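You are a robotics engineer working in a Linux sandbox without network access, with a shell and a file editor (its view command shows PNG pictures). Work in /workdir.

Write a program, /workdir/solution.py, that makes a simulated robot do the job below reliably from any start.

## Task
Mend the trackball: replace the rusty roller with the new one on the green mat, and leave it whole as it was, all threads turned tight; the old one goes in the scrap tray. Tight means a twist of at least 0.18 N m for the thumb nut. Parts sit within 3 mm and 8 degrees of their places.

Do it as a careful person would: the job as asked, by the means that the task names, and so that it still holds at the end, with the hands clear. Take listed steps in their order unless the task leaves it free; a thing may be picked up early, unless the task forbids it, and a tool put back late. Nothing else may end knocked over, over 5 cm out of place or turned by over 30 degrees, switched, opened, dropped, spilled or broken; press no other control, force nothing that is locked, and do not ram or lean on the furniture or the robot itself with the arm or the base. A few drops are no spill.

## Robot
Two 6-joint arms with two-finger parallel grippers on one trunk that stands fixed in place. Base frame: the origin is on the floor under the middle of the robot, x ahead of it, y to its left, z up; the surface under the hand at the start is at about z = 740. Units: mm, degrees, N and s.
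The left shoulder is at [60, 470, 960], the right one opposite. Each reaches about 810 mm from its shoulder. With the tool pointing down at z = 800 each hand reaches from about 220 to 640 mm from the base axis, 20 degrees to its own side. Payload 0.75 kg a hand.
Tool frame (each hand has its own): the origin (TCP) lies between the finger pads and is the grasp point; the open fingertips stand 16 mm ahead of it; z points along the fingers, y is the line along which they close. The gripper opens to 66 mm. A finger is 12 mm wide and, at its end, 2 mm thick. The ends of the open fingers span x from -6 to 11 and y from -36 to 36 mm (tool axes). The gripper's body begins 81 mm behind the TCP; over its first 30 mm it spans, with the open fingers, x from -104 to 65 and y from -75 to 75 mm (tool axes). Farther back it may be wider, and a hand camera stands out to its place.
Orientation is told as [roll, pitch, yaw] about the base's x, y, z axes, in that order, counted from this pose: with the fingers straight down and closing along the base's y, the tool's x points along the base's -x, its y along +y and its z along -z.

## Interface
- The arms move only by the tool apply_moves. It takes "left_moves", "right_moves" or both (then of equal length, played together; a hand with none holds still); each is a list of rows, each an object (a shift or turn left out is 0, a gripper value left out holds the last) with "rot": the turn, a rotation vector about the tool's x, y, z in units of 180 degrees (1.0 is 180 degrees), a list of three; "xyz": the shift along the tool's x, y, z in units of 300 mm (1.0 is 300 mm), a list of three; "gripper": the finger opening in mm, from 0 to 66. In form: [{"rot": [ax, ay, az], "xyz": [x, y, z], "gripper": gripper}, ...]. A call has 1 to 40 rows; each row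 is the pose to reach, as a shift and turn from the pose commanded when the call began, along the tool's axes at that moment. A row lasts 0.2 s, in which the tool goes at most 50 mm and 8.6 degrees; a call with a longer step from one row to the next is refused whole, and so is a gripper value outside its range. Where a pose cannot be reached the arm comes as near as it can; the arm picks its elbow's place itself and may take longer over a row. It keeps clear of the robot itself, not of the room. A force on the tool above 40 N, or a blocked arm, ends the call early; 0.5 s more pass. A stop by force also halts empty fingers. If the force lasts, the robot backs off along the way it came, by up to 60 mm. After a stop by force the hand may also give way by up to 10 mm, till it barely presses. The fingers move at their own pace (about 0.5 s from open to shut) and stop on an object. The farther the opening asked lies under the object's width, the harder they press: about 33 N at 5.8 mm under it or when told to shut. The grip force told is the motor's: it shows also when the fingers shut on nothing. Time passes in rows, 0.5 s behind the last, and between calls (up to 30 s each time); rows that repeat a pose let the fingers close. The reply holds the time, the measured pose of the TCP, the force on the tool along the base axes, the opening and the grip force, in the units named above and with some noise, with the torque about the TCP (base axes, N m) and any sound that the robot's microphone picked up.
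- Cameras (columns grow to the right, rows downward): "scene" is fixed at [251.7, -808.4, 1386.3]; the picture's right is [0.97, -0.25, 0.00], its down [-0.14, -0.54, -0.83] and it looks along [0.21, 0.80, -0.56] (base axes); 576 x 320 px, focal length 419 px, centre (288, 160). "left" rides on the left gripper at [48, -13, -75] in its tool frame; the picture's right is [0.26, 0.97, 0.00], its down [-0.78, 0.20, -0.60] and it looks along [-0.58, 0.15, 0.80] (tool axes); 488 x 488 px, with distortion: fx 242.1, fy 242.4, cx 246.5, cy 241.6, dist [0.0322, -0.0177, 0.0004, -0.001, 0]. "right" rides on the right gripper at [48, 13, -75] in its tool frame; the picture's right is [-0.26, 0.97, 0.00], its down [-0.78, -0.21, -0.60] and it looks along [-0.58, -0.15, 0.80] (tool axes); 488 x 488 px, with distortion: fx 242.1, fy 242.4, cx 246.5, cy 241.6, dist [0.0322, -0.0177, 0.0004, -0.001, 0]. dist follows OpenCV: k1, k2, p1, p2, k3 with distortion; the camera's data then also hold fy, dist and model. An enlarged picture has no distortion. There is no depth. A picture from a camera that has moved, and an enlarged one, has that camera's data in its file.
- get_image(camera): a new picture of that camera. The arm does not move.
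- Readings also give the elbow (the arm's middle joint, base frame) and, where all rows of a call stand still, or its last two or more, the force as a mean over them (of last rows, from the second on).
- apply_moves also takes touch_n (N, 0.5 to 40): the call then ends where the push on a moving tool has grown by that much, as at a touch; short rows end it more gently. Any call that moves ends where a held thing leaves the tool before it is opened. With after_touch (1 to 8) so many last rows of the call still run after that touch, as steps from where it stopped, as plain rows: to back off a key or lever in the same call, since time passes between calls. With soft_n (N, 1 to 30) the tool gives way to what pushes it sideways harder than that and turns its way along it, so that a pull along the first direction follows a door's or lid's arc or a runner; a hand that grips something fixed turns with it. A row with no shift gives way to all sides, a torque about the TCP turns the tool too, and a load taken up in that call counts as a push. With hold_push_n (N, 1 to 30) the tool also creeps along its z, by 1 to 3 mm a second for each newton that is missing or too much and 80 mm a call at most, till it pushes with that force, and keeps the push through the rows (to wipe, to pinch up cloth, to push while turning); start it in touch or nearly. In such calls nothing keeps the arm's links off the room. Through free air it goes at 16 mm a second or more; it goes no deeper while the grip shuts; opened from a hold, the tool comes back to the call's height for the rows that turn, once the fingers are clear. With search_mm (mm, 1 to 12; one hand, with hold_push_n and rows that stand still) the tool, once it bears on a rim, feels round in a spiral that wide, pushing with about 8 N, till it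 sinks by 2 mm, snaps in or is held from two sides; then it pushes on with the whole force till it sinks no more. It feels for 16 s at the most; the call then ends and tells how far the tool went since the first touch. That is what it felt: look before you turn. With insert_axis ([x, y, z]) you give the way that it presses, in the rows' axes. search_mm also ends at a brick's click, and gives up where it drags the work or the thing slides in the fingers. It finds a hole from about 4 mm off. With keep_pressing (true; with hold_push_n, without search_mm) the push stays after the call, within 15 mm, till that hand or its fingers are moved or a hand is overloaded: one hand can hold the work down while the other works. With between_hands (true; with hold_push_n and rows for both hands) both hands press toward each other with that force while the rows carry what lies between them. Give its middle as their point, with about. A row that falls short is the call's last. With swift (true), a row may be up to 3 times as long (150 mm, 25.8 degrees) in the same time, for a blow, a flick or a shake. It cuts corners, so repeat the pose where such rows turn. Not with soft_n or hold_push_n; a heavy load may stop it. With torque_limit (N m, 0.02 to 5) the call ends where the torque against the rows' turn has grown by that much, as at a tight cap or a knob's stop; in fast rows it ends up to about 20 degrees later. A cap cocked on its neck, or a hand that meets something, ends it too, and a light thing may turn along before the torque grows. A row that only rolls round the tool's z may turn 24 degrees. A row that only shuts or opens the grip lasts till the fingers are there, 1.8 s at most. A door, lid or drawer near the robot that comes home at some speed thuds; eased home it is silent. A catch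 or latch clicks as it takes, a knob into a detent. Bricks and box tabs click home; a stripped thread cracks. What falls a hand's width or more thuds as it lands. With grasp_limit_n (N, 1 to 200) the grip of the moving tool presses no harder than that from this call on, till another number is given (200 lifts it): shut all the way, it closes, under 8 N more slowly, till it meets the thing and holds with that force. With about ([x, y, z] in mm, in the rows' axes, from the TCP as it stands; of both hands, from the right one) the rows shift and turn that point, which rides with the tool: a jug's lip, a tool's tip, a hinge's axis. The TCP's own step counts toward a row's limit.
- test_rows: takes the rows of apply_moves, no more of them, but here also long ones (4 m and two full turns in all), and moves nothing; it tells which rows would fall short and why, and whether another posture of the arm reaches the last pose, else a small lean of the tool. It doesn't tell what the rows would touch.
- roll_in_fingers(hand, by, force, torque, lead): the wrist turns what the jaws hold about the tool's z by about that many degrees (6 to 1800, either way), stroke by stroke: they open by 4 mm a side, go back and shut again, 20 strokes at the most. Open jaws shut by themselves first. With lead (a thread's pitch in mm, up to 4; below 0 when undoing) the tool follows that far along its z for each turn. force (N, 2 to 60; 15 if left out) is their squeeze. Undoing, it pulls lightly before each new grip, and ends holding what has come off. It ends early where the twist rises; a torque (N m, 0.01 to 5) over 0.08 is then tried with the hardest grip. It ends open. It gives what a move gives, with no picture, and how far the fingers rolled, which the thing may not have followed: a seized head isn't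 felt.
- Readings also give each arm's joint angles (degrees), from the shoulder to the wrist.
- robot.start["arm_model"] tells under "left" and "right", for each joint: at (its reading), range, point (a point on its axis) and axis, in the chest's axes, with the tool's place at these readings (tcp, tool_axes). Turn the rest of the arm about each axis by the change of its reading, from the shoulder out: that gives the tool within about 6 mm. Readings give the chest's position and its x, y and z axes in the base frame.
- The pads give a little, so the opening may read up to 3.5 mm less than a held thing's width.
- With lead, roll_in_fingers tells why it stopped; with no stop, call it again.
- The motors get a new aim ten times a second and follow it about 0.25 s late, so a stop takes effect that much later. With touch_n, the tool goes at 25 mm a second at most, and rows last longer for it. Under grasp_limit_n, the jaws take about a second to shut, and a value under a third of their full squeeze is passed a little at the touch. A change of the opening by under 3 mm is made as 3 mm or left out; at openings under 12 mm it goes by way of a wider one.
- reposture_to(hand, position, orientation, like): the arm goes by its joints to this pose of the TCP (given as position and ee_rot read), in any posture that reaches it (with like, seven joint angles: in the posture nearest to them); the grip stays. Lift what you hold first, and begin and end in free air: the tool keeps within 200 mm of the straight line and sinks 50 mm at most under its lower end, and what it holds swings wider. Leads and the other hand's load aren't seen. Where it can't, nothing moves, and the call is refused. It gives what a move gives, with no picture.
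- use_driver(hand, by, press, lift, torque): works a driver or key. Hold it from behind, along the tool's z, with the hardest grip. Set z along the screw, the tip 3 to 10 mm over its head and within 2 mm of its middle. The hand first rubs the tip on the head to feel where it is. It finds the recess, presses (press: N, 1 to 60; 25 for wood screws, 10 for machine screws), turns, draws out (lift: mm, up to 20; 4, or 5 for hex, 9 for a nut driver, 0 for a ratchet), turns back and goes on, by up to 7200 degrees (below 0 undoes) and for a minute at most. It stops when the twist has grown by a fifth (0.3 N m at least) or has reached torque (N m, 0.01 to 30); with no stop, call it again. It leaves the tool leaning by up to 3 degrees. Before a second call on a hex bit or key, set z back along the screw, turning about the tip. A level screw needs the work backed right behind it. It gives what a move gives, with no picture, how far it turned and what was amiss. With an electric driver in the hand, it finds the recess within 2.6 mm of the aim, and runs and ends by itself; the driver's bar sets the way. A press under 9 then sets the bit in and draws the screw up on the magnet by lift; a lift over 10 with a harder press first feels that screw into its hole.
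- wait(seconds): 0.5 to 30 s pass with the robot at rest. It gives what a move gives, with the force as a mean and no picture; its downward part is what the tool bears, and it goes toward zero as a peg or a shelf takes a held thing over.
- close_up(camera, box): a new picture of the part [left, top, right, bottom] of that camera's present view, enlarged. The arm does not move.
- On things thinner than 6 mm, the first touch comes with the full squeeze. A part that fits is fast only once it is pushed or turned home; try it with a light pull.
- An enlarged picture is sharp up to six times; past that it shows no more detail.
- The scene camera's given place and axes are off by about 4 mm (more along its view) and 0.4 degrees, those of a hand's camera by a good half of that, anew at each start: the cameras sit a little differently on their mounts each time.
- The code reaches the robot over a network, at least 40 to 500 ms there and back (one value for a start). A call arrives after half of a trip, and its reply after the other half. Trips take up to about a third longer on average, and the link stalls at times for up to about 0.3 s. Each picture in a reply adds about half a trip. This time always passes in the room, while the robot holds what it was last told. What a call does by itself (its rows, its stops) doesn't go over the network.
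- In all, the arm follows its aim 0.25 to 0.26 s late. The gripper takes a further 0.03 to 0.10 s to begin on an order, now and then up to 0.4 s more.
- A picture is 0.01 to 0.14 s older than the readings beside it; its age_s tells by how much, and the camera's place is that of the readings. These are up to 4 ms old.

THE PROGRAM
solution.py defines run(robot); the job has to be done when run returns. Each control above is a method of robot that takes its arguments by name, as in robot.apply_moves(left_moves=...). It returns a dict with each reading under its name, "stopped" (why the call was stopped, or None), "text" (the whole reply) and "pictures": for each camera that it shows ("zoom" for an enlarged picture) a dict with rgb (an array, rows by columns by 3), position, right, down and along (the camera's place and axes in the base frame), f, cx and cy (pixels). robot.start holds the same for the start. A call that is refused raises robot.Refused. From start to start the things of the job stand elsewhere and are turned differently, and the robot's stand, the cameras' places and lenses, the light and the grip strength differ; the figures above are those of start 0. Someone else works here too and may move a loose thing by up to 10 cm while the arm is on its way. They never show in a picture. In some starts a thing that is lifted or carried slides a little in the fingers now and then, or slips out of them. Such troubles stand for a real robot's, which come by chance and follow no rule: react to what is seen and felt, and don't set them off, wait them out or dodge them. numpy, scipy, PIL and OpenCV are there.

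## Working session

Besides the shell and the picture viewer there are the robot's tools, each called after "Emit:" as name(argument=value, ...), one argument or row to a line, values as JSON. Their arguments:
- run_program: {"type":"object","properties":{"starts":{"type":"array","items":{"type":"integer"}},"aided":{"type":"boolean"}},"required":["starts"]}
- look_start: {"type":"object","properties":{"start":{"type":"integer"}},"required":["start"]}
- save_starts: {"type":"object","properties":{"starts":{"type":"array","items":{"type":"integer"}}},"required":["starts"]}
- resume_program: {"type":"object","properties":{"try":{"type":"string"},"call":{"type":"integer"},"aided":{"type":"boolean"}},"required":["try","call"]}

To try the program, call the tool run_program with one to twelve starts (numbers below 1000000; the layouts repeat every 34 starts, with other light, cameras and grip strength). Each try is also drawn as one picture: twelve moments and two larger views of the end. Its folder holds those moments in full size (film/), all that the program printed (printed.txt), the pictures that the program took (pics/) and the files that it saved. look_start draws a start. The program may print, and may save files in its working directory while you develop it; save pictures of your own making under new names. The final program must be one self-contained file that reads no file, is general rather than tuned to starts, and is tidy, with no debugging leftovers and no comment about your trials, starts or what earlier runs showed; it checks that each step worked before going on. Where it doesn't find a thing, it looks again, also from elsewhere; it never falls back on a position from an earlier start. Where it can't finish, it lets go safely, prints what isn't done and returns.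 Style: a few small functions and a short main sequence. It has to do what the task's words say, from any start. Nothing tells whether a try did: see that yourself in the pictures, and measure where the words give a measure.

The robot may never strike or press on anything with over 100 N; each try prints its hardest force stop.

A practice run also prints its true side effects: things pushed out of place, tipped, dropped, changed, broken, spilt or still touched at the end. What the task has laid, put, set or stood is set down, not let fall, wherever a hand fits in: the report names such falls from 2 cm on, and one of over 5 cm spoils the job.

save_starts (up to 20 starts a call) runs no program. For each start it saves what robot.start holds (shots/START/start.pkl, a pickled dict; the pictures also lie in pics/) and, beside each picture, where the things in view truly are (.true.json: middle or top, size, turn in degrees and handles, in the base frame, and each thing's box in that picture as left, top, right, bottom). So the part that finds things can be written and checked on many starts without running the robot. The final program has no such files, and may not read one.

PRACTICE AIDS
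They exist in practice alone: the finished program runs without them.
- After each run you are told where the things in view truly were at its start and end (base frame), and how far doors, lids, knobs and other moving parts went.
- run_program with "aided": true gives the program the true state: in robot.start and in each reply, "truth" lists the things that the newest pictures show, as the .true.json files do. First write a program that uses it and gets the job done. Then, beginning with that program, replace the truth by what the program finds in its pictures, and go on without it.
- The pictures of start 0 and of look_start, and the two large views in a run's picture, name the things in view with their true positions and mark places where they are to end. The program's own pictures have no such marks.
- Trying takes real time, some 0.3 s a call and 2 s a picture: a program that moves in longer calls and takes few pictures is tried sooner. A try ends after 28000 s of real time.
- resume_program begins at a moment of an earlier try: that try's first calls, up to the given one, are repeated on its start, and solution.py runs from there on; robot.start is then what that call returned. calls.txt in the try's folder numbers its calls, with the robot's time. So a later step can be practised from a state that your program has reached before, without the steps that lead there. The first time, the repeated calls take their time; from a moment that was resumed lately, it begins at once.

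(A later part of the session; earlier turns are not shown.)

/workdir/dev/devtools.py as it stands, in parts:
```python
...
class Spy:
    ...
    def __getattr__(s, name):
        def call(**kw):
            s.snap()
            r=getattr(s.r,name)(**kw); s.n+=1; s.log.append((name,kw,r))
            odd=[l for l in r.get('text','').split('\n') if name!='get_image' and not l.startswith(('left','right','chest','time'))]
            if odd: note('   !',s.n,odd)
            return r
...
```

```bash
cd /workdir; for s in 0 1 2 3 11 13 23 30; do echo "== $s"; grep -E "TROUBLE|NOT FOUND|  !|END|Error" runs/023_start$s/notes.txt | cut -c1-200 | head -30; done
```

```text
== 0
   ! 152 ['stopped in row 11 (left hand): the held thing left the tool; the commanded pose is now the measured one']
TROUBLE 152 the left arm was stopped: stopped in row 11 (left hand): the held thing left the tool; the commanded pose is now the measured one
  see 354 ball ring NOT FOUND 
  see 575 case NOT FOUND true [32.  -3.  30.5] -89.0 0
  see 712 thumb nut NOT FOUND true [  15.  -114.     7.5] 29.0 0
TROUBLE 712 the thumb nut is not where it was
  see 723 thumb nut NOT FOUND true [  15.  -114.     7.5] 29.0 0
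  see 725 thumb nut NOT FOUND true [  15.  -114.     7.5] 29.0 0
END 946 cpu 91 looks 108
== 1
  see 352 ball ring NOT FOUND 
TROUBLE 446 the new roller does not go down into its place
TROUBLE 533 the new roller is not in its place
TROUBLE 546 the new roller is not where it was
  see 561 new roller NOT FOUND true [20.  21.  26.5] 31.0 16
TROUBLE 561 the new roller is not where it was
  see 728 case NOT FOUND true [26.  -4.  30.5] -87.0 0
END 1047 cpu 98 looks 111
== 2
  see 283 ball ring NOT FOUND 
   ! 340 ['stops so far: 1, the hardest at 40 N', 'stopped in row 3 (right hand): the force on the tool passed its limit at 40 N (the readings are from after the stop); the commanded pose is now the m
TROUBLE 340 the right arm was stopped: stopped in row 3 (right hand): the force on the tool passed its limit at 40 N (the readings are from after the stop); the commanded pose is now the measured one
   ! 341 ['stops so far: 1, the hardest at 40 N']
   ! 342 ['stops so far: 1, the hardest at 40 N']
   ! 343 ['stops so far: 1, the hardest at 40 N']
   ! 344 ['stops so far: 1, the hardest at 40 N']
   ! 345 ['stops so far: 1, the hardest at 40 N']
   ! 346 ['stops so far: 1, the hardest at 40 N']
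   ! 347 ['stops so far: 1, the hardest at 40 N']
   ! 348 ['stops so far: 1, the hardest at 40 N']
   ! 349 ['stops so far: 1, the hardest at 40 N']
   ! 350 ['stops so far: 1, the hardest at 40 N']
   ! 352 ['stops so far: 1, the hardest at 40 N']
   ! 354 ['stops so far: 1, the hardest at 40 N']
   ! 355 ['stops so far: 1, the hardest at 40 N']
   ! 357 ['stops so far: 1, the hardest at 40 N']
   ! 358 ['stops so far: 1, the hardest at 40 N']
   ! 359 ['stops so far: 1, the hardest at 40 N']
   ! 360 ['stops so far: 1, the hardest at 40 N']
   ! 361 ['stops so far: 1, the hardest at 40 N']
   ! 362 ['stops so far: 1, the hardest at 40 N']
   ! 363 ['stops so far: 1, the hardest at 40 N']
   ! 364 ['stops so far: 1, the hardest at 40 N']
   ! 365 ['stops so far: 1, the hardest at 40 N']
   ! 366 ['stops so far: 1, the hardest at 40 N']
   ! 367 ['stops so far: 1, the hardest at 40 N']
   ! 368 ['stops so far: 1, the hardest at 40 N']
   ! 369 ['stops so far: 1, the hardest at 40 N']
   ! 370 ['stops so far: 1, the hardest at 40 N']
== 3
  see 348 ball ring NOT FOUND 
  see 574 case NOT FOUND true [31.  -2.  30.5] -89.0 0
END 933 cpu 77 looks 97
== 11
   ! 186 ['stopped in row 11 (right hand): the held thing left the tool; the commanded pose is now the measured one']
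TROUBLE 186 the right arm was stopped: stopped in row 11 (right hand): the held thing left the tool; the commanded pose is now the measured one
   ! 232 ['stops so far: 1, the hardest at 57 N', 'stopped in row 4 (right hand): the force on the tool passed its limit at 57 N (the readings are from after the stop); the commanded pose is now the m
TROUBLE 232 the right arm was stopped: stopped in row 4 (right hand): the force on the tool passed its limit at 57 N (the readings are from after the stop); the commanded pose is now the measured one
   ! 233 ['stops so far: 1, the hardest at 57 N']
   ! 234 ['stops so far: 1, the hardest at 57 N']
   ! 235 ['stops so far: 1, the hardest at 57 N']
   ! 236 ['stops so far: 1, the hardest at 57 N']
   ! 237 ['stops so far: 1, the hardest at 57 N']
   ! 238 ['stops so far: 1, the hardest at 57 N']
   ! 239 ['stops so far: 1, the hardest at 57 N']
   ! 240 ['stops so far: 1, the hardest at 57 N']
   ! 241 ['stops so far: 1, the hardest at 57 N']
   ! 242 ['stops so far: 1, the hardest at 57 N']
   ! 243 ['stops so far: 1, the hardest at 57 N']
   ! 244 ['stops so far: 1, the hardest at 57 N']
   ! 245 ['stops so far: 1, the hardest at 57 N']
   ! 246 ['stops so far: 1, the hardest at 57 N']
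   ! 247 ['stops so far: 1, the hardest at 57 N']
   ! 248 ['stops so far: 2, the hardest at 57 N', 'stopped in row 4 (right hand): the force on the tool passed its limit at 44 N (the readings are from after the stop); the commanded pose is now the m
TROUBLE 248 the right arm was stopped: stopped in row 4 (right hand): the force on the tool passed its limit at 44 N (the readings are from after the stop); the commanded pose is now the measured one
   ! 249 ['stops so far: 2, the hardest at 57 N']
   ! 250 ['stops so far: 2, the hardest at 57 N']
   ! 251 ['stops so far: 2, the hardest at 57 N']
   ! 252 ['stops so far: 2, the hardest at 57 N']
   ! 253 ['stops so far: 2, the hardest at 57 N']
   ! 254 ['stops so far: 2, the hardest at 57 N']
   ! 255 ['stops so far: 2, the hardest at 57 N']
   ! 256 ['stops so far: 2, the hardest at 57 N']
   ! 257 ['stops so far: 2, the hardest at 57 N']
== 13
   ! 168 ['stopped in row 12 (left hand): the held thing left the tool; the commanded pose is now the measured one']
TROUBLE 168 the left arm was stopped: stopped in row 12 (left hand): the held thing left the tool; the commanded pose is now the measured one
   ! 169 ['stopped (left hand): the held thing left the tool; the commanded pose is now the measured one']
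  see 328 ball ring NOT FOUND 
  see 551 case NOT FOUND true [ 19.  -21.   30.5] -99.0 0
END 795 cpu 75 looks 98
== 23
  see 298 ball ring NOT FOUND 
TROUBLE 376 the fingers do not get round the new roller
TROUBLE 415 the fingers do not get round the new roller
TROUBLE 467 the fingers do not get round the new roller
TROUBLE 519 the fingers do not get round the new roller
TROUBLE 555 the fingers do not get round the new roller
TROUBLE 591 the fingers do not get round the new roller
  see 615 new roller NOT FOUND true [-183.  -123.     0.5] 119.0 158
TROUBLE 615 the new roller is not where it was
END 632 cpu 58 looks 78
== 30
  see 311 ball ring NOT FOUND 
TROUBLE 402 the new roller is not in its place
  see 511 case NOT FOUND true [31.  -1.  30.5] -89.0 0
  see 517 thumb nut NOT FOUND true [ -71.  -122.     7.5] 83.0 0
TROUBLE 517 the thumb nut is not where it was
  see 528 thumb nut NOT FOUND true [ -71.  -122.     7.5] 83.0 0
  see 530 thumb nut NOT FOUND true [ -71.  -122.     7.5] 83.0 0
   ! 670 ['stopped in row 7 (left hand): the held thing left the tool; the commanded pose is now the measured one']
TROUBLE 670 the left arm was stopped: stopped in row 7 (left hand): the held thing left the tool; the commanded pose is now the measured one
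  see 680 thumb nut NOT FOUND true [  48.  -102.     7.5] 132.0 180
  see 682 thumb nut NOT FOUND true [  48.  -102.     7.5] 132.0 180
TROUBLE 744 the thumb nut is not in its place
TROUBLE 759 the fingers did not close on the thumb nut
TROUBLE 781 the fingers did not close on the thumb nut
TROUBLE 804 the fingers did not close on the thumb nut
TROUBLE 823 the fingers did not close on the thumb nut
TROUBLE 845 the fingers did not close on the thumb nut
END 852 cpu 106 looks 120
```

```bash
cd /workdir && sed -i "s/('left','right','chest','time'))/('left','right','chest','time','stops so far'))/" dev/devtools.py && for s in 2 11; do sed -i "/! [0-9]* \['stops so far[^']*'\]$/d" runs/023_start$s/notes.txt; done; cat dev/path.py dev/z.py; sed -n 1,200p runs/023_start11/notes.txt | cut -c1-170 | grep -v jump | head -90
```

```text
import sys,pickle,glob; sys.path.insert(0,'/workdir/dev')
from lib import *
np.set_printoptions(precision=1,suppress=True,linewidth=200)
def eul(T): return np.r_[T[:3,3],Rotation.from_matrix(T[:3,:3]@DOWN).as_euler('zyx',degrees=True)[::-1]]
P=pickle.load(open(glob.glob(f'/workdir/runs/{sys.argv[1]}*/path.pkl')[0],'rb'))
f=lambda v:' '.join('%.1f'%x for x in v)
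for n,side,h,j,w,tw,F in P:
    if int(sys.argv[2])<=n<=int(sys.argv[3]): print(n,side[0],f(eul(h)),'|',f(j) if len(sys.argv)>4 else '','w',w,'tw %.2f'%tw,'F',f(F))
from vt import *
# z.py run half size n...
S=shots(sys.argv[1]); half=float(sys.argv[2]); size=int(sys.argv[3])
save('a.png',tile([crop(S[int(n)],[],np.array([246,min(244,max(half,195.))]),half,size) for n in sys.argv[4:]],max(1,1600//size)))
  see 40 cover [30.2  0.5 47.3 -0.1] true [30.   0.  52.5] -90.0 0
  see 42 scrap tray [  42.1 -159.9    0.   -40. ] true [  40.  -161.    11.5] 139.0 0
  see 44 new roller [-110.4  -10.7    0.    32. ] true [-111.   -11.     6.5] 32.0 0
  see 47 ball ring [ 85.1 140.2   0.2  -0.4] 
loosen 47 thumb nut cover l
  see 49 cover [30.4 -0.7 47.   0.1] true [30.   0.  52.5] -90.0 0
  see 51 cover [30.1 -0.1 47.3 -0.1] true [30.   0.  52.5] -90.0 0
  see 51 thumb nut [-17.7  47.8  51.1  -0.1] true [-18.   48.   57.5] -90.0 0
   nut_height 51 0.31 [(804.0, -90.0), (804.0, -90.0)]
  -> left cost 9.7 save 0.0 [  0.2  -0.2   3.9  -2.3  -1.9 -50. ]
surround 51 thumb nut l
  see 53 thumb nut [-17.8  48.1  50.9   1.2] true [-18.   48.   57.5] -90.0 0
spin 60 l
  see 88 cover [30.3 -1.  47.3  0.2] true [30.  -1.  52.5] -90.0 0
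  see 88 thumb nut [-17.6  46.9  57.    0.2] true [-18.   47.   63.5] 159.0 0
   nut_height 88 6.14 [(810.0, 159.0), (804.0, -90.0)]
put_aside 88 thumb nut l
  see 90 thumb nut [-17.6  47.   56.9   0.4] true [-18.   47.   63.5] 159.0 0
  -> left cost 0.1 save 0.0 [  0.    0.    3.5  -0.    0.  -50. ]
surround 92 thumb nut l
  see 94 thumb nut [-17.6  47.1  57.1   0.7] true [-18.   47.   63.5] 159.0 0
take 101 thumb nut l
  width 24.4 grasp [  0.1  -0.    3.5   0.1   0.1 -49.8]
set_down 109 l
  hold 112 True [  0.4  -0.5   3.5   0.1  -0.2 -49.9] at [-99.1  47.8  10.5] true [-99.   47.   16.5] 143.0 0
  settle 112 +14 (2,) False [ 0.1 -0.6  1.3 -0.3 -0.1 -0. ]
  see 135 thumb nut [-97.9  44.9  -0.3 -15.1] true [-98.   45.    7.5] 143.0 0
loosen 135 thumb nut cover l
  see 139 cover [30.6 -0.2 47.   0.2] true [30.  -1.  52.5] -90.0 0
  see 141 cover [30.5  0.  46.9  0.1] true [30.  -1.  52.5] -90.0 0
  see 141 thumb nut [ 78.4 -47.8  51.2   0.1] true [ 79.  -49.   57.5] -90.0 0
   nut_height 141 0.73 [(754.0, 143.0), (804.0, -90.0)]
  -> right cost 7.6 save 0.0 [ 0.   0.   3.5 -0.   0.  40. ]
surround 141 thumb nut r
  see 143 thumb nut [ 78.4 -48.1  51.2   0.7] true [ 79.  -49.   57.5] -90.0 0
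spin 150 r
   ! 186 ['stopped in row 11 (right hand): the held thing left the tool; the commanded pose is now the measured one']
TROUBLE 186 the right arm was stopped: stopped in row 11 (right hand): the held thing left the tool; the commanded pose is now the measured one
free_hand 186 r
loosen 193 thumb nut cover r
  see 195 cover [35.2 -3.1 47.1  4.8] true [35.  -4.  52.5] -85.0 0
  see 197 cover [35.2 -3.  47.   4.7] true [35.  -4.  52.5] -85.0 0
  see 197 thumb nut [ 86.5 -46.8  56.5   4.7] true [ 87.  -47.   62.5] 73.0 0
   nut_height 197 6.07 [(754.0, 143.0), (809.0, 73.0)]
put_aside 197 thumb nut r
  see 199 thumb nut [ 86.4 -46.8  56.6   4.9] true [ 87.  -47.   62.5] 73.0 0
  -> right cost 0.8 save 0.2 [ 0.2  0.2  3.9  1.9 -2.3 40. ]
surround 201 thumb nut r
  see 203 thumb nut [ 86.4 -46.9  56.8   4.8] true [ 87.  -47.   62.5] 73.0 0
  settle 205 +9 () True [ 0.4  0.2 -0.1  0.1  0.  -0.1]
take 214 thumb nut r
  settle 215 +14 (2, 4) False [-0.3 -1.6 -7.4 -0.5  0.3 -0.1]
  width 24.6 grasp [ 0.5  0.4  4.   2.1 -2.3 39.9]
set_down 229 r
   ! 232 ['stops so far: 1, the hardest at 57 N', 'stopped in row 4 (right hand): the force on the tool passed its limit at 57 N (the readings are from after the stop); t
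TROUBLE 232 the right arm was stopped: stopped in row 4 (right hand): the force on the tool passed its limit at 57 N (the readings are from after the stop); the commanded
free_hand 232 r
  settle 232 +15 (2, 4) False [-0.5 -0.2 -5.7 -0.5  0.4 -0.1]
  -> right cost 0.3 save 0.0 [ 0.5  0.4  4.   2.1 -2.3 39.9]
set_down 247 r
   ! 248 ['stops so far: 2, the hardest at 57 N', 'stopped in row 4 (right hand): the force on the tool passed its limit at 44 N (the readings are from after the stop); t
TROUBLE 248 the right arm was stopped: stopped in row 4 (right hand): the force on the tool passed its limit at 44 N (the readings are from after the stop); the commanded
  settle 250 +14 (2, 4) False [-0.3 -0.1 -9.3 -0.5  0.5  0.1]
put_aside 265 thumb nut r
  see 268 thumb nut NOT FOUND true [-108.   -81.    62.5] 72.0 0
  see 270 thumb nut NOT FOUND true [-108.   -81.    62.5] 72.0 0
  see 274 thumb nut [-95.6 -68.3   0.1  14.1] true [-108.   -81.    62.5] 72.0 0
put_aside 274 cover r
  see 276 cover NOT FOUND true [-77.  -20.   52.5] -162.0 0
  see 278 cover NOT FOUND true [-77.  -20.   52.5] -162.0 0
TROUBLE 361 the cover is nowhere to be seen
free_hand 361 l
put_aside 361 cover l
  see 364 cover NOT FOUND true [-77.  -20.   52.5] -162.0 0
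  see 366 cover NOT FOUND true [-77.  -20.   52.5] -162.0 0
TROUBLE 449 the cover is nowhere to be seen
free_hand 449 l
put_aside 449 cover l
  see 452 cover NOT FOUND true [-77.  -20.   52.5] -162.0 0
  see 454 cover NOT FOUND true [-77.  -20.   52.5] -162.0 0
TROUBLE 537 the cover is nowhere to be seen
free_hand 537 l
put_aside 537 cover l
  see 540 cover NOT FOUND true [-77.  -20.   52.5] -162.0 0
  see 542 cover NOT FOUND true [-77.  -20.   52.5] -162.0 0
TROUBLE 625 the cover is nowhere to be seen
free_hand 625 l
put_aside 625 cover l
  see 628 cover NOT FOUND true [-77.  -20.   52.5] -162.0 0
  see 630 cover NOT FOUND true [-77.  -20.   52.5] -162.0 0
```

View /workdir/runs/023_start11/film.png

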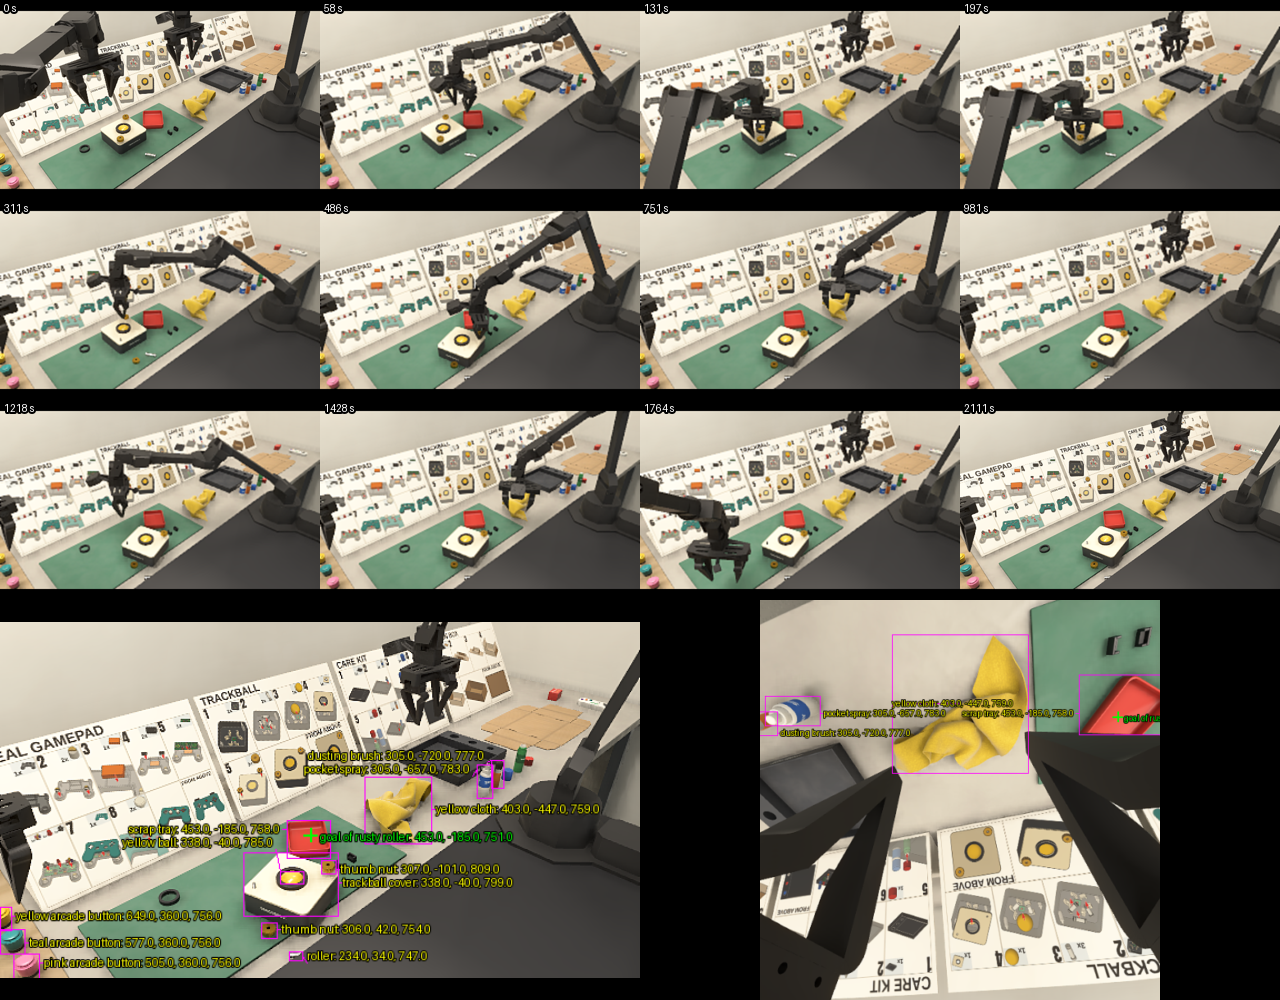

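```bash
cd /workdir && python3 dev/path.py 023_start11 148 193; echo; python3 dev/path.py 023_start11 213 233
```

```text
148 r 78.9 -47.9 59.1 0.0 -0.1 40.7 |  w 38.1 tw 0.00 F 0.1 0.3 0.7
149 r 78.3 -48.6 53.9 -0.2 0.1 40.7 |  w 38.1 tw -0.00 F -13.2 -10.9 -2.6
150 r 78.3 -48.1 54.5 -0.0 0.2 41.0 |  w 35.9 tw 0.03 F 15.2 14.1 0.1
151 r 79.9 -47.4 58.2 0.3 -0.3 40.9 |  w 35.6 tw 0.02 F 0.9 -0.2 0.0
152 r 78.0 -49.4 54.7 -0.2 0.1 40.9 |  w 35.6 tw 0.02 F 15.2 13.7 -0.1
153 r 78.2 -48.7 55.4 -0.0 0.0 40.9 |  w 35.6 tw 0.02 F -11.6 -11.8 -4.4
154 r 79.4 -46.6 59.4 0.4 -0.2 40.9 |  w 35.6 tw 0.06 F 12.9 11.7 1.0
155 r 78.9 -47.3 59.8 0.3 -0.0 40.9 |  w 35.6 tw -0.03 F -18.0 -17.5 -1.0
156 r 77.5 -48.7 50.9 -0.1 0.4 40.9 |  w 35.6 tw -0.02 F 10.5 11.0 0.8
157 r 77.8 -49.4 50.9 -0.2 0.2 40.9 |  w 35.6 tw -0.01 F 23.1 22.1 1.9
158 r 78.6 -48.7 55.8 0.0 0.0 41.2 |  w 35.6 tw -0.01 F 12.6 11.2 -1.0
159 r 77.9 -48.3 53.5 0.1 0.2 41.6 |  w 36.3 tw 0.04 F 17.3 15.5 -0.7
160 r 77.8 -48.3 54.0 0.1 0.2 40.8 |  w 36.3 tw -0.03 F 19.1 18.3 -2.1
161 r 79.7 -47.6 60.7 0.2 -0.2 41.0 |  w 36.3 tw -0.02 F -15.4 -14.6 -3.3
162 r 78.9 -48.1 57.9 0.0 0.0 41.0 |  w 36.3 tw -0.02 F -15.8 -15.0 -2.6
163 r 77.8 -48.8 53.0 -0.2 0.2 40.9 |  w 36.3 tw 0.01 F 13.8 12.4 -0.5
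164 r 78.3 -48.4 55.5 -0.1 0.2 40.8 |  w 36.3 tw 0.02 F 15.7 14.1 -0.6
165 r 78.5 -47.4 58.2 0.2 0.1 41.3 |  w 36.1 tw 0.02 F 16.1 14.0 1.5
166 r 79.0 -47.3 58.7 0.4 0.0 41.2 |  w 36.1 tw 0.01 F 13.7 13.5 1.0
167 r 77.3 -48.5 56.1 0.1 0.3 40.9 |  w 36.1 tw -0.00 F -10.5 -10.7 -3.4
168 r 79.0 -47.7 58.4 0.1 -0.1 40.8 |  w 36.1 tw 0.03 F 17.3 15.0 0.0
169 r 79.8 -47.4 63.4 0.3 -0.3 41.2 |  w 36.3 tw -0.03 F 8.7 6.7 1.8
170 r 78.5 -48.0 58.7 0.1 -0.1 40.6 |  w 36.3 tw 0.00 F 15.3 13.7 0.4
171 r 78.6 -46.7 62.2 0.4 -0.1 41.0 |  w 36.3 tw 0.03 F 13.2 12.3 2.4
172 r 78.5 -46.8 61.9 0.4 -0.0 40.9 |  w 36.3 tw 0.03 F -18.2 -15.9 -1.3
173 r 78.1 -49.3 55.5 -0.3 0.1 40.9 |  w 36.3 tw 0.00 F -6.4 -6.6 -1.1
174 r 78.1 -49.1 56.3 -0.3 0.1 41.0 |  w 36.3 tw 0.02 F -11.5 -10.8 -3.0
175 r 78.4 -48.6 54.8 -0.1 -0.0 40.9 |  w 36.3 tw 0.03 F 19.4 18.0 -1.4
176 r 77.5 -47.3 58.4 0.2 0.3 41.2 |  w 36.3 tw 0.00 F -2.6 -2.7 -3.0
177 r 78.0 -48.4 58.0 -0.1 0.1 41.2 |  w 36.3 tw 0.02 F -8.0 -7.7 -2.1
178 r 79.7 -48.7 60.3 0.2 -0.1 40.8 |  w 36.1 tw 0.01 F 14.5 10.6 0.7
179 r 78.5 -48.1 60.5 0.2 -0.0 41.0 |  w 36.1 tw -0.05 F -0.5 -1.6 -1.6
180 r 78.8 -47.0 64.2 0.5 -0.1 41.5 |  w 36.1 tw 0.05 F 13.4 12.9 1.6
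181 r 78.0 -47.8 63.1 0.3 0.1 40.7 |  w 36.1 tw 0.00 F -5.7 -5.1 0.3
182 r 77.2 -48.8 56.3 -0.1 0.1 41.0 |  w 36.1 tw -0.04 F 17.6 15.0 -0.6
183 r 77.8 -48.0 62.4 0.2 -0.2 41.0 |  w 36.1 tw 0.03 F -11.6 -11.1 -2.7
184 r 78.4 -47.9 61.7 0.3 -0.3 41.0 |  w 36.1 tw 0.01 F -5.6 -5.4 -1.9
185 r 78.7 -47.5 61.3 0.4 -0.4 41.0 |  w 36.1 tw -0.00 F -13.5 -13.2 -3.9
186 r 72.5 -42.2 68.6 0.6 0.5 1.4 |  w 19.4 tw 0.02 F -19.3 -20.1 -1.1
187 r 72.4 -42.1 66.6 0.7 0.4 1.4 |  w 22.4 tw 0.01 F 9.1 8.3 -0.3
188 r 71.1 -43.6 68.0 0.3 0.8 1.4 |  w 31.5 tw 0.01 F -12.7 -11.6 -3.0
189 r 70.8 -43.3 67.5 0.4 0.8 1.4 |  w 31.5 tw 0.01 F 18.3 18.4 0.5
190 r 71.1 -43.3 70.4 0.4 0.9 1.4 |  w 31.5 tw 0.01 F 12.7 11.6 -0.7
191 r 71.0 -44.3 72.0 0.2 0.7 1.4 |  w 31.5 tw 0.01 F 8.4 7.6 -1.9
192 r 71.8 -43.5 80.3 0.7 0.3 1.4 |  w 31.5 tw 0.02 F -1.2 -1.1 -0.9
193 r 70.2 -44.5 100.9 0.5 0.6 1.5 |  w 31.5 tw 0.01 F 14.0 12.6 -0.5

213 r 87.2 -46.0 64.4 2.4 -2.3 44.8 |  w 38.1 tw 0.01 F -14.6 -14.3 -2.4
214 r 87.0 -46.5 60.6 2.2 -2.1 44.7 |  w 38.1 tw 0.02 F -9.6 -8.1 -2.0
215 r 86.9 -46.4 60.7 2.3 -2.1 44.7 |  w 24.4 tw -0.01 F -4.3 -5.0 -0.7
216 r 87.0 -46.4 60.7 2.3 -2.2 44.7 |  w 24.4 tw -0.01 F 22.6 21.3 1.3
217 r 85.0 -47.8 62.1 1.9 -1.7 44.7 |  w 24.4 tw -0.00 F -1.3 -0.8 -2.5
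218 r 85.8 -46.4 62.4 2.2 -2.0 44.9 |  w 24.4 tw 0.01 F -7.1 -6.9 -5.7
219 r 85.9 -46.5 62.3 2.1 -2.1 44.9 |  w 24.4 tw -0.02 F 5.9 6.1 -7.9
220 r 85.4 -47.6 62.6 1.9 -1.9 44.8 |  w 24.4 tw -0.01 F -13.6 -12.3 -10.5
221 r 84.7 -45.0 67.0 2.1 -1.9 44.8 |  w 24.4 tw 0.01 F -13.8 -12.4 -8.7
222 r 85.2 -45.3 66.3 2.1 -2.0 44.7 |  w 24.4 tw 0.02 F -5.9 -2.2 -10.1
223 r 84.9 -45.6 67.2 2.0 -1.9 44.9 |  w 24.4 tw -0.04 F -3.7 0.3 -10.1
224 r 84.8 -45.8 68.4 2.0 -1.8 45.0 |  w 24.6 tw 0.03 F 0.3 3.9 -9.1
225 r 86.3 -44.7 71.5 2.2 -2.1 45.0 |  w 24.6 tw 0.06 F 9.0 14.3 -7.0
226 r 86.2 -47.2 68.7 1.8 -2.0 44.5 |  w 24.4 tw 0.06 F 14.4 17.3 -7.9
227 r 85.9 -47.9 70.9 1.7 -1.7 44.7 |  w 24.6 tw 0.03 F -24.7 -18.6 -13.1
228 r 87.4 -47.3 71.8 2.0 -2.0 44.7 |  w 24.6 tw 0.08 F -6.7 -2.1 -12.6
229 r 86.6 -48.0 72.3 1.8 -1.8 44.6 |  w 24.6 tw 0.01 F -4.8 -2.1 -12.0
230 r 83.9 -51.7 71.0 1.0 -0.9 44.5 |  w 24.6 tw 0.01 F -0.4 0.4 -10.3
231 r -100.5 -67.4 64.3 1.0 -0.7 54.7 |  w 24.4 tw -0.08 F 12.3 17.2 -14.4
232 r -96.2 -61.0 51.1 3.3 -2.2 54.7 |  w 24.0 tw 0.03 F -0.6 1.4 3.3
233 r -96.2 -61.0 51.1 3.3 -2.2 54.7 |  w 23.8 tw 0.04 F 4.5 8.4 1.0
```

```bash
cd /workdir && grep -v jump runs/023_start13/notes.txt | sed -n 22,45p | cut -c1-150;  python3 dev/path.py 023_start13 140 176
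```

```text
take 97 thumb nut l
  width 24.4 grasp [ -0.1  -0.    3.9   0.    0.1 -29.9]
set_down 105 l
  hold 108 True [  0.1  -0.3   4.5   0.1  -0.8 -30.5] at [ -99.4 -115.9   11. ] true [ -99.  -116.    17.5] -61.0 0
  see 120 thumb nut [ -98.1 -119.2   -0.   -29. ] true [ -99.  -119.     7.5] -62.0 0
loosen 120 thumb nut cover l
  see 123 cover [30.   0.3 47.1 -0.3] true [30.   0.  52.5] -90.0 0
  see 125 cover [30.1  0.4 46.7 -0.2] true [30.   0.  52.5] -90.0 0
  see 125 thumb nut [ 78.  -47.7  50.6  -0.2] true [ 78.  -48.   57.5] -90.0 0
   nut_height 125 0.35 [(754.0, -62.0), (804.0, -90.0)]
  -> left cost 10.5 save 0.0 [  0.2  -0.1   3.9  -1.5  -2.6 -30. ]
surround 125 thumb nut l
  see 127 thumb nut [ 77.8 -47.6  50.9  -0.4] true [ 78.  -48.   57.5] -90.0 0
spin 133 l
   ! 168 ['stopped in row 12 (left hand): the held thing left the tool; the commanded pose is now the measured one']
TROUBLE 168 the left arm was stopped: stopped in row 12 (left hand): the held thing left the tool; the commanded pose is now the measured one
free_hand 168 l
   ! 169 ['stopped (left hand): the held thing left the tool; the commanded pose is now the measured one']
loosen 178 thumb nut cover l
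  see 180 cover [29.  -4.8 47.   3.6] true [29.  -5.  52.5] -86.0 0
  see 182 cover [29.  -5.3 46.8  3.6] true [29.  -5.  52.5] -86.0 0
  see 182 thumb nut [ 79.9 -50.   56.8   3.6] true [ 80.  -50.   63.5] -31.0 0
   nut_height 182 6.54 [(754.0, -62.0), (810.0, -31.0)]
put_aside 182 thumb nut l
140 l 77.1 -48.2 57.8 -1.7 -2.5 -30.0 |  w 35.8 tw 0.03 F 10.0 -7.0 1.0
141 l 77.9 -48.7 59.2 -1.7 -2.7 -30.0 |  w 35.8 tw 0.06 F 13.6 -8.8 1.7
142 l 77.1 -49.3 58.9 -1.7 -2.6 -30.5 |  w 35.8 tw -0.01 F -13.2 9.0 -2.7
143 l 77.0 -49.3 58.5 -1.7 -2.6 -30.5 |  w 35.8 tw -0.04 F 5.9 -4.4 -0.3
144 l 76.6 -48.8 57.7 -1.6 -2.5 -30.5 |  w 35.8 tw -0.01 F 9.6 -8.1 -0.4
145 l 76.3 -47.5 58.8 -1.4 -2.5 -30.1 |  w 36.4 tw 0.00 F 4.7 -3.5 -0.3
146 l 78.4 -48.8 62.5 -1.7 -2.8 -30.1 |  w 36.4 tw 0.02 F -20.4 14.4 -2.4
147 l 77.5 -48.5 58.8 -1.6 -2.7 -30.1 |  w 36.4 tw 0.02 F 14.6 -11.0 0.8
148 l 76.0 -47.6 56.8 -1.5 -2.5 -30.0 |  w 36.1 tw 0.08 F 0.4 0.3 -0.7
149 l 77.0 -48.2 59.6 -1.7 -2.8 -30.5 |  w 36.1 tw 0.00 F 4.4 -3.3 -0.4
150 l 77.6 -48.7 61.5 -1.8 -2.9 -30.1 |  w 36.2 tw 0.04 F 1.2 -0.9 -0.4
151 l 78.0 -49.3 63.1 -1.9 -2.9 -30.6 |  w 36.2 tw -0.00 F -20.5 13.4 -2.4
152 l 77.5 -49.0 61.0 -1.8 -2.9 -30.3 |  w 36.2 tw 0.01 F -20.6 14.6 -1.8
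153 l 76.3 -47.7 58.8 -1.6 -2.6 -30.3 |  w 36.2 tw 0.02 F 0.8 -0.7 0.4
154 l 76.3 -47.4 59.5 -1.5 -2.6 -29.7 |  w 36.2 tw 0.06 F 4.5 -3.3 0.6
155 l 76.4 -47.4 59.6 -1.6 -2.6 -30.2 |  w 36.2 tw 0.01 F 5.5 -4.4 -1.0
156 l 78.3 -48.6 61.9 -1.9 -3.0 -30.6 |  w 36.2 tw -0.06 F 18.2 -12.0 0.5
157 l 77.1 -48.0 60.9 -1.7 -2.8 -30.2 |  w 36.2 tw -0.01 F -16.2 10.6 -1.7
158 l 76.7 -48.3 61.2 -1.8 -2.7 -30.0 |  w 36.2 tw -0.02 F 9.1 -6.4 0.3
159 l 77.7 -49.5 61.7 -2.1 -3.0 -30.1 |  w 36.1 tw 0.05 F 0.5 -0.3 -1.5
160 l 76.1 -47.7 60.1 -1.7 -2.7 -30.2 |  w 36.1 tw 0.00 F 22.1 -15.8 -0.6
161 l 76.6 -48.2 62.2 -1.7 -2.7 -30.1 |  w 36.1 tw 0.01 F -14.8 10.7 -3.6
162 l 78.0 -48.5 61.8 -1.8 -3.1 -30.2 |  w 36.1 tw 0.04 F 12.1 -8.4 1.0
163 l 77.2 -48.0 62.2 -1.7 -2.9 -30.1 |  w 36.1 tw -0.04 F -14.9 9.8 -3.5
164 l 76.8 -47.9 60.9 -1.7 -2.8 -30.1 |  w 36.1 tw 0.01 F -1.9 1.7 -2.5
165 l 78.4 -49.6 64.6 -2.0 -3.2 -29.9 |  w 36.0 tw 0.02 F 1.8 -1.5 0.5
166 l 77.4 -48.7 65.6 -1.8 -2.8 -30.5 |  w 36.0 tw 0.07 F -11.5 7.7 -1.7
167 l 77.0 -48.0 60.5 -1.6 -2.8 -30.5 |  w 36.0 tw -0.00 F -17.4 13.1 -2.6
168 l 74.9 -42.3 58.6 -0.8 -1.9 -60.1 |  w 22.0 tw 0.06 F -4.4 4.2 -0.3
169 l 74.8 -41.5 58.3 -0.7 -1.9 -60.4 |  w 21.6 tw -0.01 F 16.9 -11.9 4.1
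170 l 74.8 -41.6 58.1 -0.8 -1.8 -60.4 |  w 33.5 tw -0.03 F 10.2 -6.5 2.1
171 l 73.4 -40.7 58.6 -0.6 -1.6 -60.4 |  w 33.5 tw -0.01 F -12.0 8.0 -3.0
172 l 75.3 -41.8 62.3 -0.8 -1.9 -60.4 |  w 33.5 tw 0.00 F -3.0 3.3 -1.7
173 l 73.6 -40.6 62.6 -0.5 -1.5 -60.4 |  w 33.5 tw 0.01 F 14.7 -10.4 0.8
174 l 75.8 -42.6 66.6 -0.9 -2.0 -60.4 |  w 33.5 tw 0.02 F 18.9 -12.7 1.1
175 l 74.8 -41.7 67.4 -0.7 -1.7 -60.4 |  w 33.5 tw -0.01 F 15.2 -10.7 0.0
176 l 73.6 -40.7 68.0 -0.4 -1.3 -60.3 |  w 33.5 tw -0.02 F 10.2 -5.6 -1.5
```

```bash
cd /workdir && grep -v jump runs/023_start0/notes.txt | sed -n 8,50p | cut -c1-150;  python3 dev/path.py 023_start0 130 156
```

```text
  see 53 thumb nut [-17.9  48.   51.1  -0.1] true [-18.   48.   57.5] -90.0 0
   nut_height 53 0.29 [(804.0, -90.0), (804.0, -90.0)]
  -> left cost 9.7 save 0.0 [  0.2  -0.2   3.9  -2.3  -1.9 -50. ]
surround 53 thumb nut l
  see 55 thumb nut [-17.8  48.1  50.9   1.3] true [-18.   48.   57.5] -90.0 0
spin 62 l
  see 87 cover [30.2 -0.4 47.3  0.1] true [30.   0.  52.5] -90.0 0
  see 87 thumb nut [-17.8  47.7  57.4   0.1] true [-18.   48.   63.5] 163.0 0
   nut_height 87 6.52 [(810.0, 163.0), (804.0, -90.0)]
put_aside 87 thumb nut l
  see 89 thumb nut [-17.7  47.8  57.4   0.7] true [-18.   48.   63.5] 163.0 0
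  -> left cost 0.1 save 0.0 [  0.    0.    3.5  -0.    0.  -40. ]
surround 91 thumb nut l
  see 93 thumb nut [-17.7  47.8  57.3   1.5] true [-18.   48.   63.5] 163.0 0
  settle 96 +12 () True [-0.2 -0.3  1.1 -0.1 -0.  -0.1]
take 108 thumb nut l
  width 24.0 grasp [  0.2  -0.5   4.7  -0.2  -0.1 -39.8]
set_down 113 l
  hold 116 True [  0.3  -0.5   5.   -0.3  -1.2 -39.6] at [-98.8 -29.2  11.1] true [-99.  -30.   17.5] 147.0 0
  see 127 thumb nut [-98.3 -31.1  -0.5 -16.5] true [-99.  -31.    7.5] 147.0 0
loosen 127 thumb nut cover l
  see 130 cover [30.2 -0.2 47.3  0.2] true [30.   0.  52.5] -90.0 0
  see 132 cover [30.3 -0.2 47.2  0.2] true [30.   0.  52.5] -90.0 0
  see 132 thumb nut [ 78.7 -48.1  50.5   0.2] true [ 78.  -48.   57.5] -90.0 0
   nut_height 132 -0.17 [(754.0, 147.0), (804.0, -90.0)]
  -> left cost 17.6 save 0.0 [  0.5  -0.4   4.8  -5.8  -6.9 -40.3]
surround 132 thumb nut l
  see 134 thumb nut [ 78.9 -48.3  50.4   0. ] true [ 78.  -48.   57.5] -90.0 0
  settle 136 +10 () True [-0.2 -0.1  0.6 -0.2 -0.2 -0.1]
spin 147 l
   ! 152 ['stopped in row 11 (left hand): the held thing left the tool; the commanded pose is now the measured one']
TROUBLE 152 the left arm was stopped: stopped in row 11 (left hand): the held thing left the tool; the commanded pose is now the measured one
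free_hand 152 l
loosen 158 thumb nut cover l
  see 160 cover [32.4 -3.  47.1  1.4] true [32.  -3.  52.5] -89.0 0
  see 162 cover [32.2 -2.9 47.2  1.4] true [32.  -3.  52.5] -89.0 0
  see 162 thumb nut [ 81.1 -50.1  51.4   1.4] true [ 81.  -50.   58.5] -17.0 0
   nut_height 162 0.69 [(754.0, 147.0), (805.0, -17.0)]
  -> left cost 12.2 save 0.0 [  0.4  -0.5   4.8  -6.9  -5.8 -50.3]
surround 162 thumb nut l
  see 164 thumb nut [ 81.3 -50.1  51.3   1.8] true [ 81.  -50.   58.5] -17.0 0
spin 172 l
  settle 189 +10 (0.9, 1.5) True [0.1 0.3 0.2 0.1 0.2 0. ]
131 l 74.9 -46.9 95.3 -5.4 -5.4 -45.3 |  w 65.9 tw 0.03 F -16.6 15.4 -3.5
133 l 77.4 -45.6 79.6 -5.3 -6.3 -40.4 |  w 38.1 tw -0.05 F 0.8 -1.1 -4.2
135 l 78.8 -47.0 67.9 -5.5 -6.7 -40.1 |  w 38.1 tw -0.02 F 11.2 -8.9 1.7
136 l 79.5 -48.7 68.4 -5.9 -7.0 -40.4 |  w 38.1 tw -0.04 F 8.1 -6.5 -3.0
137 l 79.5 -49.0 68.8 -5.9 -7.0 -40.5 |  w 38.1 tw 0.01 F -14.5 13.0 -3.3
138 l 78.9 -49.3 67.0 -6.0 -6.9 -40.4 |  w 38.1 tw -0.02 F -6.1 6.0 -0.4
139 l 79.4 -49.0 61.3 -5.6 -6.7 -40.1 |  w 38.1 tw 0.07 F 13.7 -13.2 0.5
140 l 78.0 -47.2 52.2 -5.3 -6.4 -40.1 |  w 38.1 tw 0.01 F 16.4 -15.8 -0.3
141 l 79.1 -47.4 56.0 -5.4 -6.8 -40.2 |  w 38.1 tw -0.01 F 5.8 -6.2 -0.4
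142 l 80.3 -49.9 56.8 -5.9 -6.9 -40.6 |  w 38.1 tw 0.05 F -12.7 12.2 -3.1
143 l 78.5 -48.0 52.0 -5.5 -6.5 -40.3 |  w 38.1 tw 0.02 F 18.1 -16.9 2.9
144 l 79.1 -48.8 60.6 -6.1 -7.1 -40.4 |  w 38.1 tw -0.01 F -5.2 4.5 -1.0
145 l 78.8 -48.1 55.9 -5.8 -6.9 -40.3 |  w 38.1 tw 0.02 F 4.6 -2.6 1.2
146 l 79.3 -48.9 55.8 -6.0 -7.0 -40.4 |  w 38.1 tw 0.01 F -13.1 11.7 -1.7
147 l 80.5 -50.2 58.9 -6.2 -7.3 -40.1 |  w 35.6 tw 0.04 F 1.2 -1.9 0.1
148 l 81.0 -49.4 58.4 -6.2 -7.4 -39.9 |  w 35.9 tw 0.03 F -5.4 5.9 -1.1
149 l 80.0 -49.9 58.7 -6.3 -7.2 -40.5 |  w 35.9 tw 0.01 F -0.5 -0.9 -3.5
150 l 81.4 -50.5 62.0 -6.5 -7.4 -40.2 |  w 35.6 tw 0.03 F 6.5 -6.7 0.8
151 l 81.1 -50.4 61.1 -6.4 -7.4 -40.3 |  w 35.6 tw 0.00 F -10.0 10.3 -2.9
152 l 83.1 -52.8 67.6 -7.1 -8.2 -31.6 |  w 20.8 tw 0.04 F 9.8 -9.9 3.1
153 l 83.1 -52.8 67.7 -7.1 -8.2 -31.6 |  w 20.8 tw 0.01 F 3.6 -2.6 -0.3
154 l 82.7 -53.3 68.1 -7.2 -8.1 -31.6 |  w 32.7 tw -0.00 F 6.2 -7.5 -0.5
155 l 80.9 -51.6 68.3 -6.9 -7.9 -31.6 |  w 32.7 tw 0.04 F 16.2 -14.8 0.4
156 l 82.1 -52.7 72.9 -7.4 -8.3 -31.7 |  w 32.7 tw 0.01 F -9.0 8.3 -2.2
```

```bash
cd /workdir && cat dev/ord.py; grep -v jump runs/023_start23/notes.txt | sed -n '/^bring 3[0-9]* new/,+22p' | cut -c1-150;  python3 dev/path.py 023_start23 345 378 j
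```

```text
import sys,pickle,glob; sys.path.insert(0,'/workdir/dev')
from lib import *
d=glob.glob(f'/workdir/runs/{sys.argv[1]}*/')[0]
S=pickle.load(open(d+'snaps.pkl','rb'))
f=lambda v:' '.join('%6.2f'%x for x in v)
for n in range(int(sys.argv[2]),int(sys.argv[3])+1):
    z=S[n][0]; a=z['arms'][z['arm']][1]; print(n,f(a['joints']),'|',f(a['order']-a['joints']))
bring 339 new roller l
  see 342 case [31.1 -1.1 -0.   0.3] true [32.  -1.  30.5] -90.0 0
  see 344 new roller [-183.7 -124.1   -6.5  -60. ] true [-183.  -123.     0.5] 119.0 158
  -> left cost 2.0 save 1.0 [0.  0.2 3.  4.  0.  0. ]
surround 344 new roller l
  see 347 new roller [-183.6 -123.9   -6.5  -60. ] true [-183.  -123.     0.5] 119.0 158
  settle 348 +14 (1.5, 4) False [-2.3  7.  27.7  3.3  0.9  0.2]
  settle 362 +14 () False [-2.4  7.2 45.2  3.5  1.1  0.2]
TROUBLE 376 the fingers do not get round the new roller
free_hand 376 l
bring 379 new roller l
  see 381 case [31.2 -1.5 -0.1  0.3] true [32.  -1.  30.5] -90.0 0
  see 383 new roller [-183.4 -124.1   -6.5  -58. ] true [-183.  -123.     0.5] 119.0 158
  -> left cost 2.0 save 1.0 [0.  0.2 3.  4.  0.  0. ]
surround 383 new roller l
  see 386 new roller [-183.9 -124.4   -6.5  -60. ] true [-183.  -123.     0.5] 119.0 158
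  settle 387 +14 (1.5, 4) False [-3.7  9.5 29.3  4.5  1.7  0.3]
  settle 401 +14 () False [-4.2 10.1 46.6  5.   1.8  0.4]
TROUBLE 415 the fingers do not get round the new roller
free_hand 415 l
  settle 416 +14 (2, 4) False [-4.2 10.3 13.1  5.   1.7  0.2]
bring 431 new roller l
  see 433 case [31.2 -1.6 -0.   0.2] true [32.  -1.  30.5] -90.0 0
345 l -183.4 -122.2 91.1 2.1 -3.2 -59.9 | 69.5 27.5 92.2 -6.8 62.5 10.7 w 66.0 tw -0.02 F 0.7 0.2 2.0
346 l -183.3 -124.7 51.7 1.9 -3.1 -59.8 | 69.5 31.8 93.4 -6.9 56.9 11.2 w 24.4 tw -0.01 F 1.7 -2.8 5.2
348 l -184.6 -121.1 28.7 2.4 -3.0 -59.8 | 69.5 34.0 94.6 -7.1 53.9 11.5 w 24.4 tw 0.02 F -1.5 3.9 1.0
349 l -184.6 -118.4 30.4 3.4 -2.9 -59.9 | 69.5 34.0 94.2 -7.4 55.3 11.5 w 24.4 tw 0.05 F -0.9 2.3 -7.7
350 l -185.8 -116.4 30.9 4.1 -2.8 -59.8 | 69.6 34.0 94.2 -7.5 56.1 11.7 w 24.4 tw -0.06 F 2.0 -4.0 -5.9
351 l -185.7 -116.1 31.3 4.2 -2.8 -59.8 | 69.6 34.0 94.1 -7.6 56.3 11.8 w 24.4 tw 0.01 F 1.2 -3.0 -3.0
352 l -185.2 -117.4 33.1 4.2 -2.8 -59.8 | 69.6 34.0 93.7 -7.5 56.6 11.7 w 24.4 tw 0.07 F -2.4 6.3 -3.2
353 l -185.1 -117.9 33.9 4.2 -2.7 -59.9 | 69.6 34.0 93.5 -7.4 56.9 11.6 w 24.4 tw 0.02 F -2.5 6.5 -4.2
354 l -185.2 -118.4 35.1 4.3 -2.6 -59.8 | 69.6 34.0 93.2 -7.4 57.3 11.6 w 24.4 tw 0.04 F -2.9 6.2 -3.1
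355 l -185.5 -116.9 35.3 4.7 -2.5 -59.8 | 69.6 34.0 93.2 -7.4 57.7 11.6 w 24.4 tw 0.07 F -1.4 2.1 -2.8
356 l -185.2 -117.5 36.4 4.7 -2.5 -59.9 | 69.6 34.0 93.0 -7.4 58.0 11.5 w 24.4 tw 0.07 F -2.9 8.1 -2.6
357 l -185.1 -117.2 36.6 4.8 -2.5 -59.9 | 69.6 34.0 92.9 -7.4 58.1 11.5 w 24.4 tw 0.05 F 1.1 -3.4 -3.9
358 l -185.2 -117.0 36.7 4.9 -2.5 -59.7 | 69.6 34.0 92.9 -7.4 58.2 11.7 w 24.4 tw 0.00 F -1.4 3.1 -2.8
359 l -184.9 -117.6 37.6 4.9 -2.5 -59.6 | 69.6 34.0 92.6 -7.4 58.5 11.7 w 24.4 tw 0.00 F -2.8 8.8 -2.3
360 l -186.8 -118.1 38.3 4.9 -2.2 -59.9 | 69.7 33.9 92.6 -7.1 58.7 11.4 w 24.4 tw 0.00 F -0.4 -2.1 -2.3
361 l -186.0 -117.0 38.1 5.2 -2.4 -60.0 | 69.7 34.0 92.6 -7.4 58.9 11.4 w 24.4 tw 0.02 F 2.4 -8.5 -2.0
362 l -185.7 -116.8 38.2 5.3 -2.5 -59.8 | 69.7 34.0 92.6 -7.5 58.9 11.7 w 24.4 tw 0.05 F 0.3 -3.3 -2.2
363 l -185.6 -116.5 38.7 5.3 -2.5 -59.8 | 69.7 33.9 92.6 -7.6 59.0 11.7 w 24.4 tw 0.01 F 2.1 -6.5 -5.8
364 l -185.7 -117.0 39.9 5.3 -2.4 -59.9 | 69.7 33.9 92.4 -7.4 59.3 11.5 w 24.4 tw -0.02 F 0.3 -0.1 -5.6
365 l -185.7 -115.9 40.7 5.7 -2.3 -59.5 | 69.6 33.8 92.3 -7.4 59.8 11.9 w 24.4 tw 0.00 F -0.2 1.9 -5.4
366 l -186.0 -116.3 40.9 5.6 -2.2 -59.8 | 69.6 33.8 92.2 -7.3 59.8 11.5 w 24.4 tw -0.04 F 2.6 -6.2 -3.6
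367 l -185.8 -115.8 40.9 5.7 -2.3 -59.8 | 69.6 33.8 92.3 -7.4 59.8 11.5 w 24.4 tw 0.02 F -0.4 -1.9 -2.9
368 l -185.6 -115.7 40.9 5.7 -2.3 -59.8 | 69.6 33.8 92.3 -7.4 59.8 11.5 w 24.4 tw -0.07 F -0.5 0.7 -3.6
369 l -185.8 -115.8 41.7 5.8 -2.2 -59.8 | 69.6 33.8 92.1 -7.4 60.1 11.5 w 24.4 tw 0.00 F -0.8 3.7 -2.3
370 l -186.0 -116.2 41.7 5.7 -2.2 -59.8 | 69.6 33.8 92.2 -7.3 60.0 11.5 w 24.4 tw 0.02 F 2.2 -6.0 -2.5
371 l -186.1 -116.1 41.8 5.7 -2.2 -59.8 | 69.6 33.8 92.2 -7.3 60.1 11.5 w 24.4 tw -0.01 F 0.8 1.0 -3.4
372 l -186.5 -116.1 41.7 5.8 -2.1 -59.7 | 69.7 33.8 92.1 -7.2 60.1 11.6 w 24.4 tw 0.01 F -1.0 0.8 -4.1
373 l -186.0 -116.0 42.0 5.8 -2.2 -60.0 | 69.7 33.8 92.1 -7.4 60.2 11.3 w 24.4 tw -0.03 F -3.3 7.7 -2.8
374 l -185.6 -116.3 42.3 5.7 -2.3 -60.0 | 69.7 33.7 92.1 -7.5 60.1 11.3 w 24.4 tw -0.02 F 1.5 -5.0 -1.4
375 l -185.7 -116.4 41.7 5.6 -2.3 -59.8 | 69.7 33.7 92.3 -7.4 59.8 11.6 w 24.4 tw 0.02 F 1.9 -4.5 -3.9
376 l -185.8 -116.6 41.7 5.5 -2.3 -59.8 | 69.7 33.7 92.3 -7.4 59.8 11.6 w 24.4 tw 0.03 F 0.5 0.6 -2.1
377 l -185.7 -116.8 41.8 5.5 -2.4 -59.8 | 69.7 33.7 92.2 -7.4 59.8 11.6 w 36.4 tw 0.02 F 0.2 -0.3 -2.2
378 l -186.2 -115.9 56.9 5.8 -2.2 -59.4 | 69.7 32.1 91.7 -7.2 62.2 11.7 w 36.4 tw 0.00 F 1.1 -0.2 -2.8
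```

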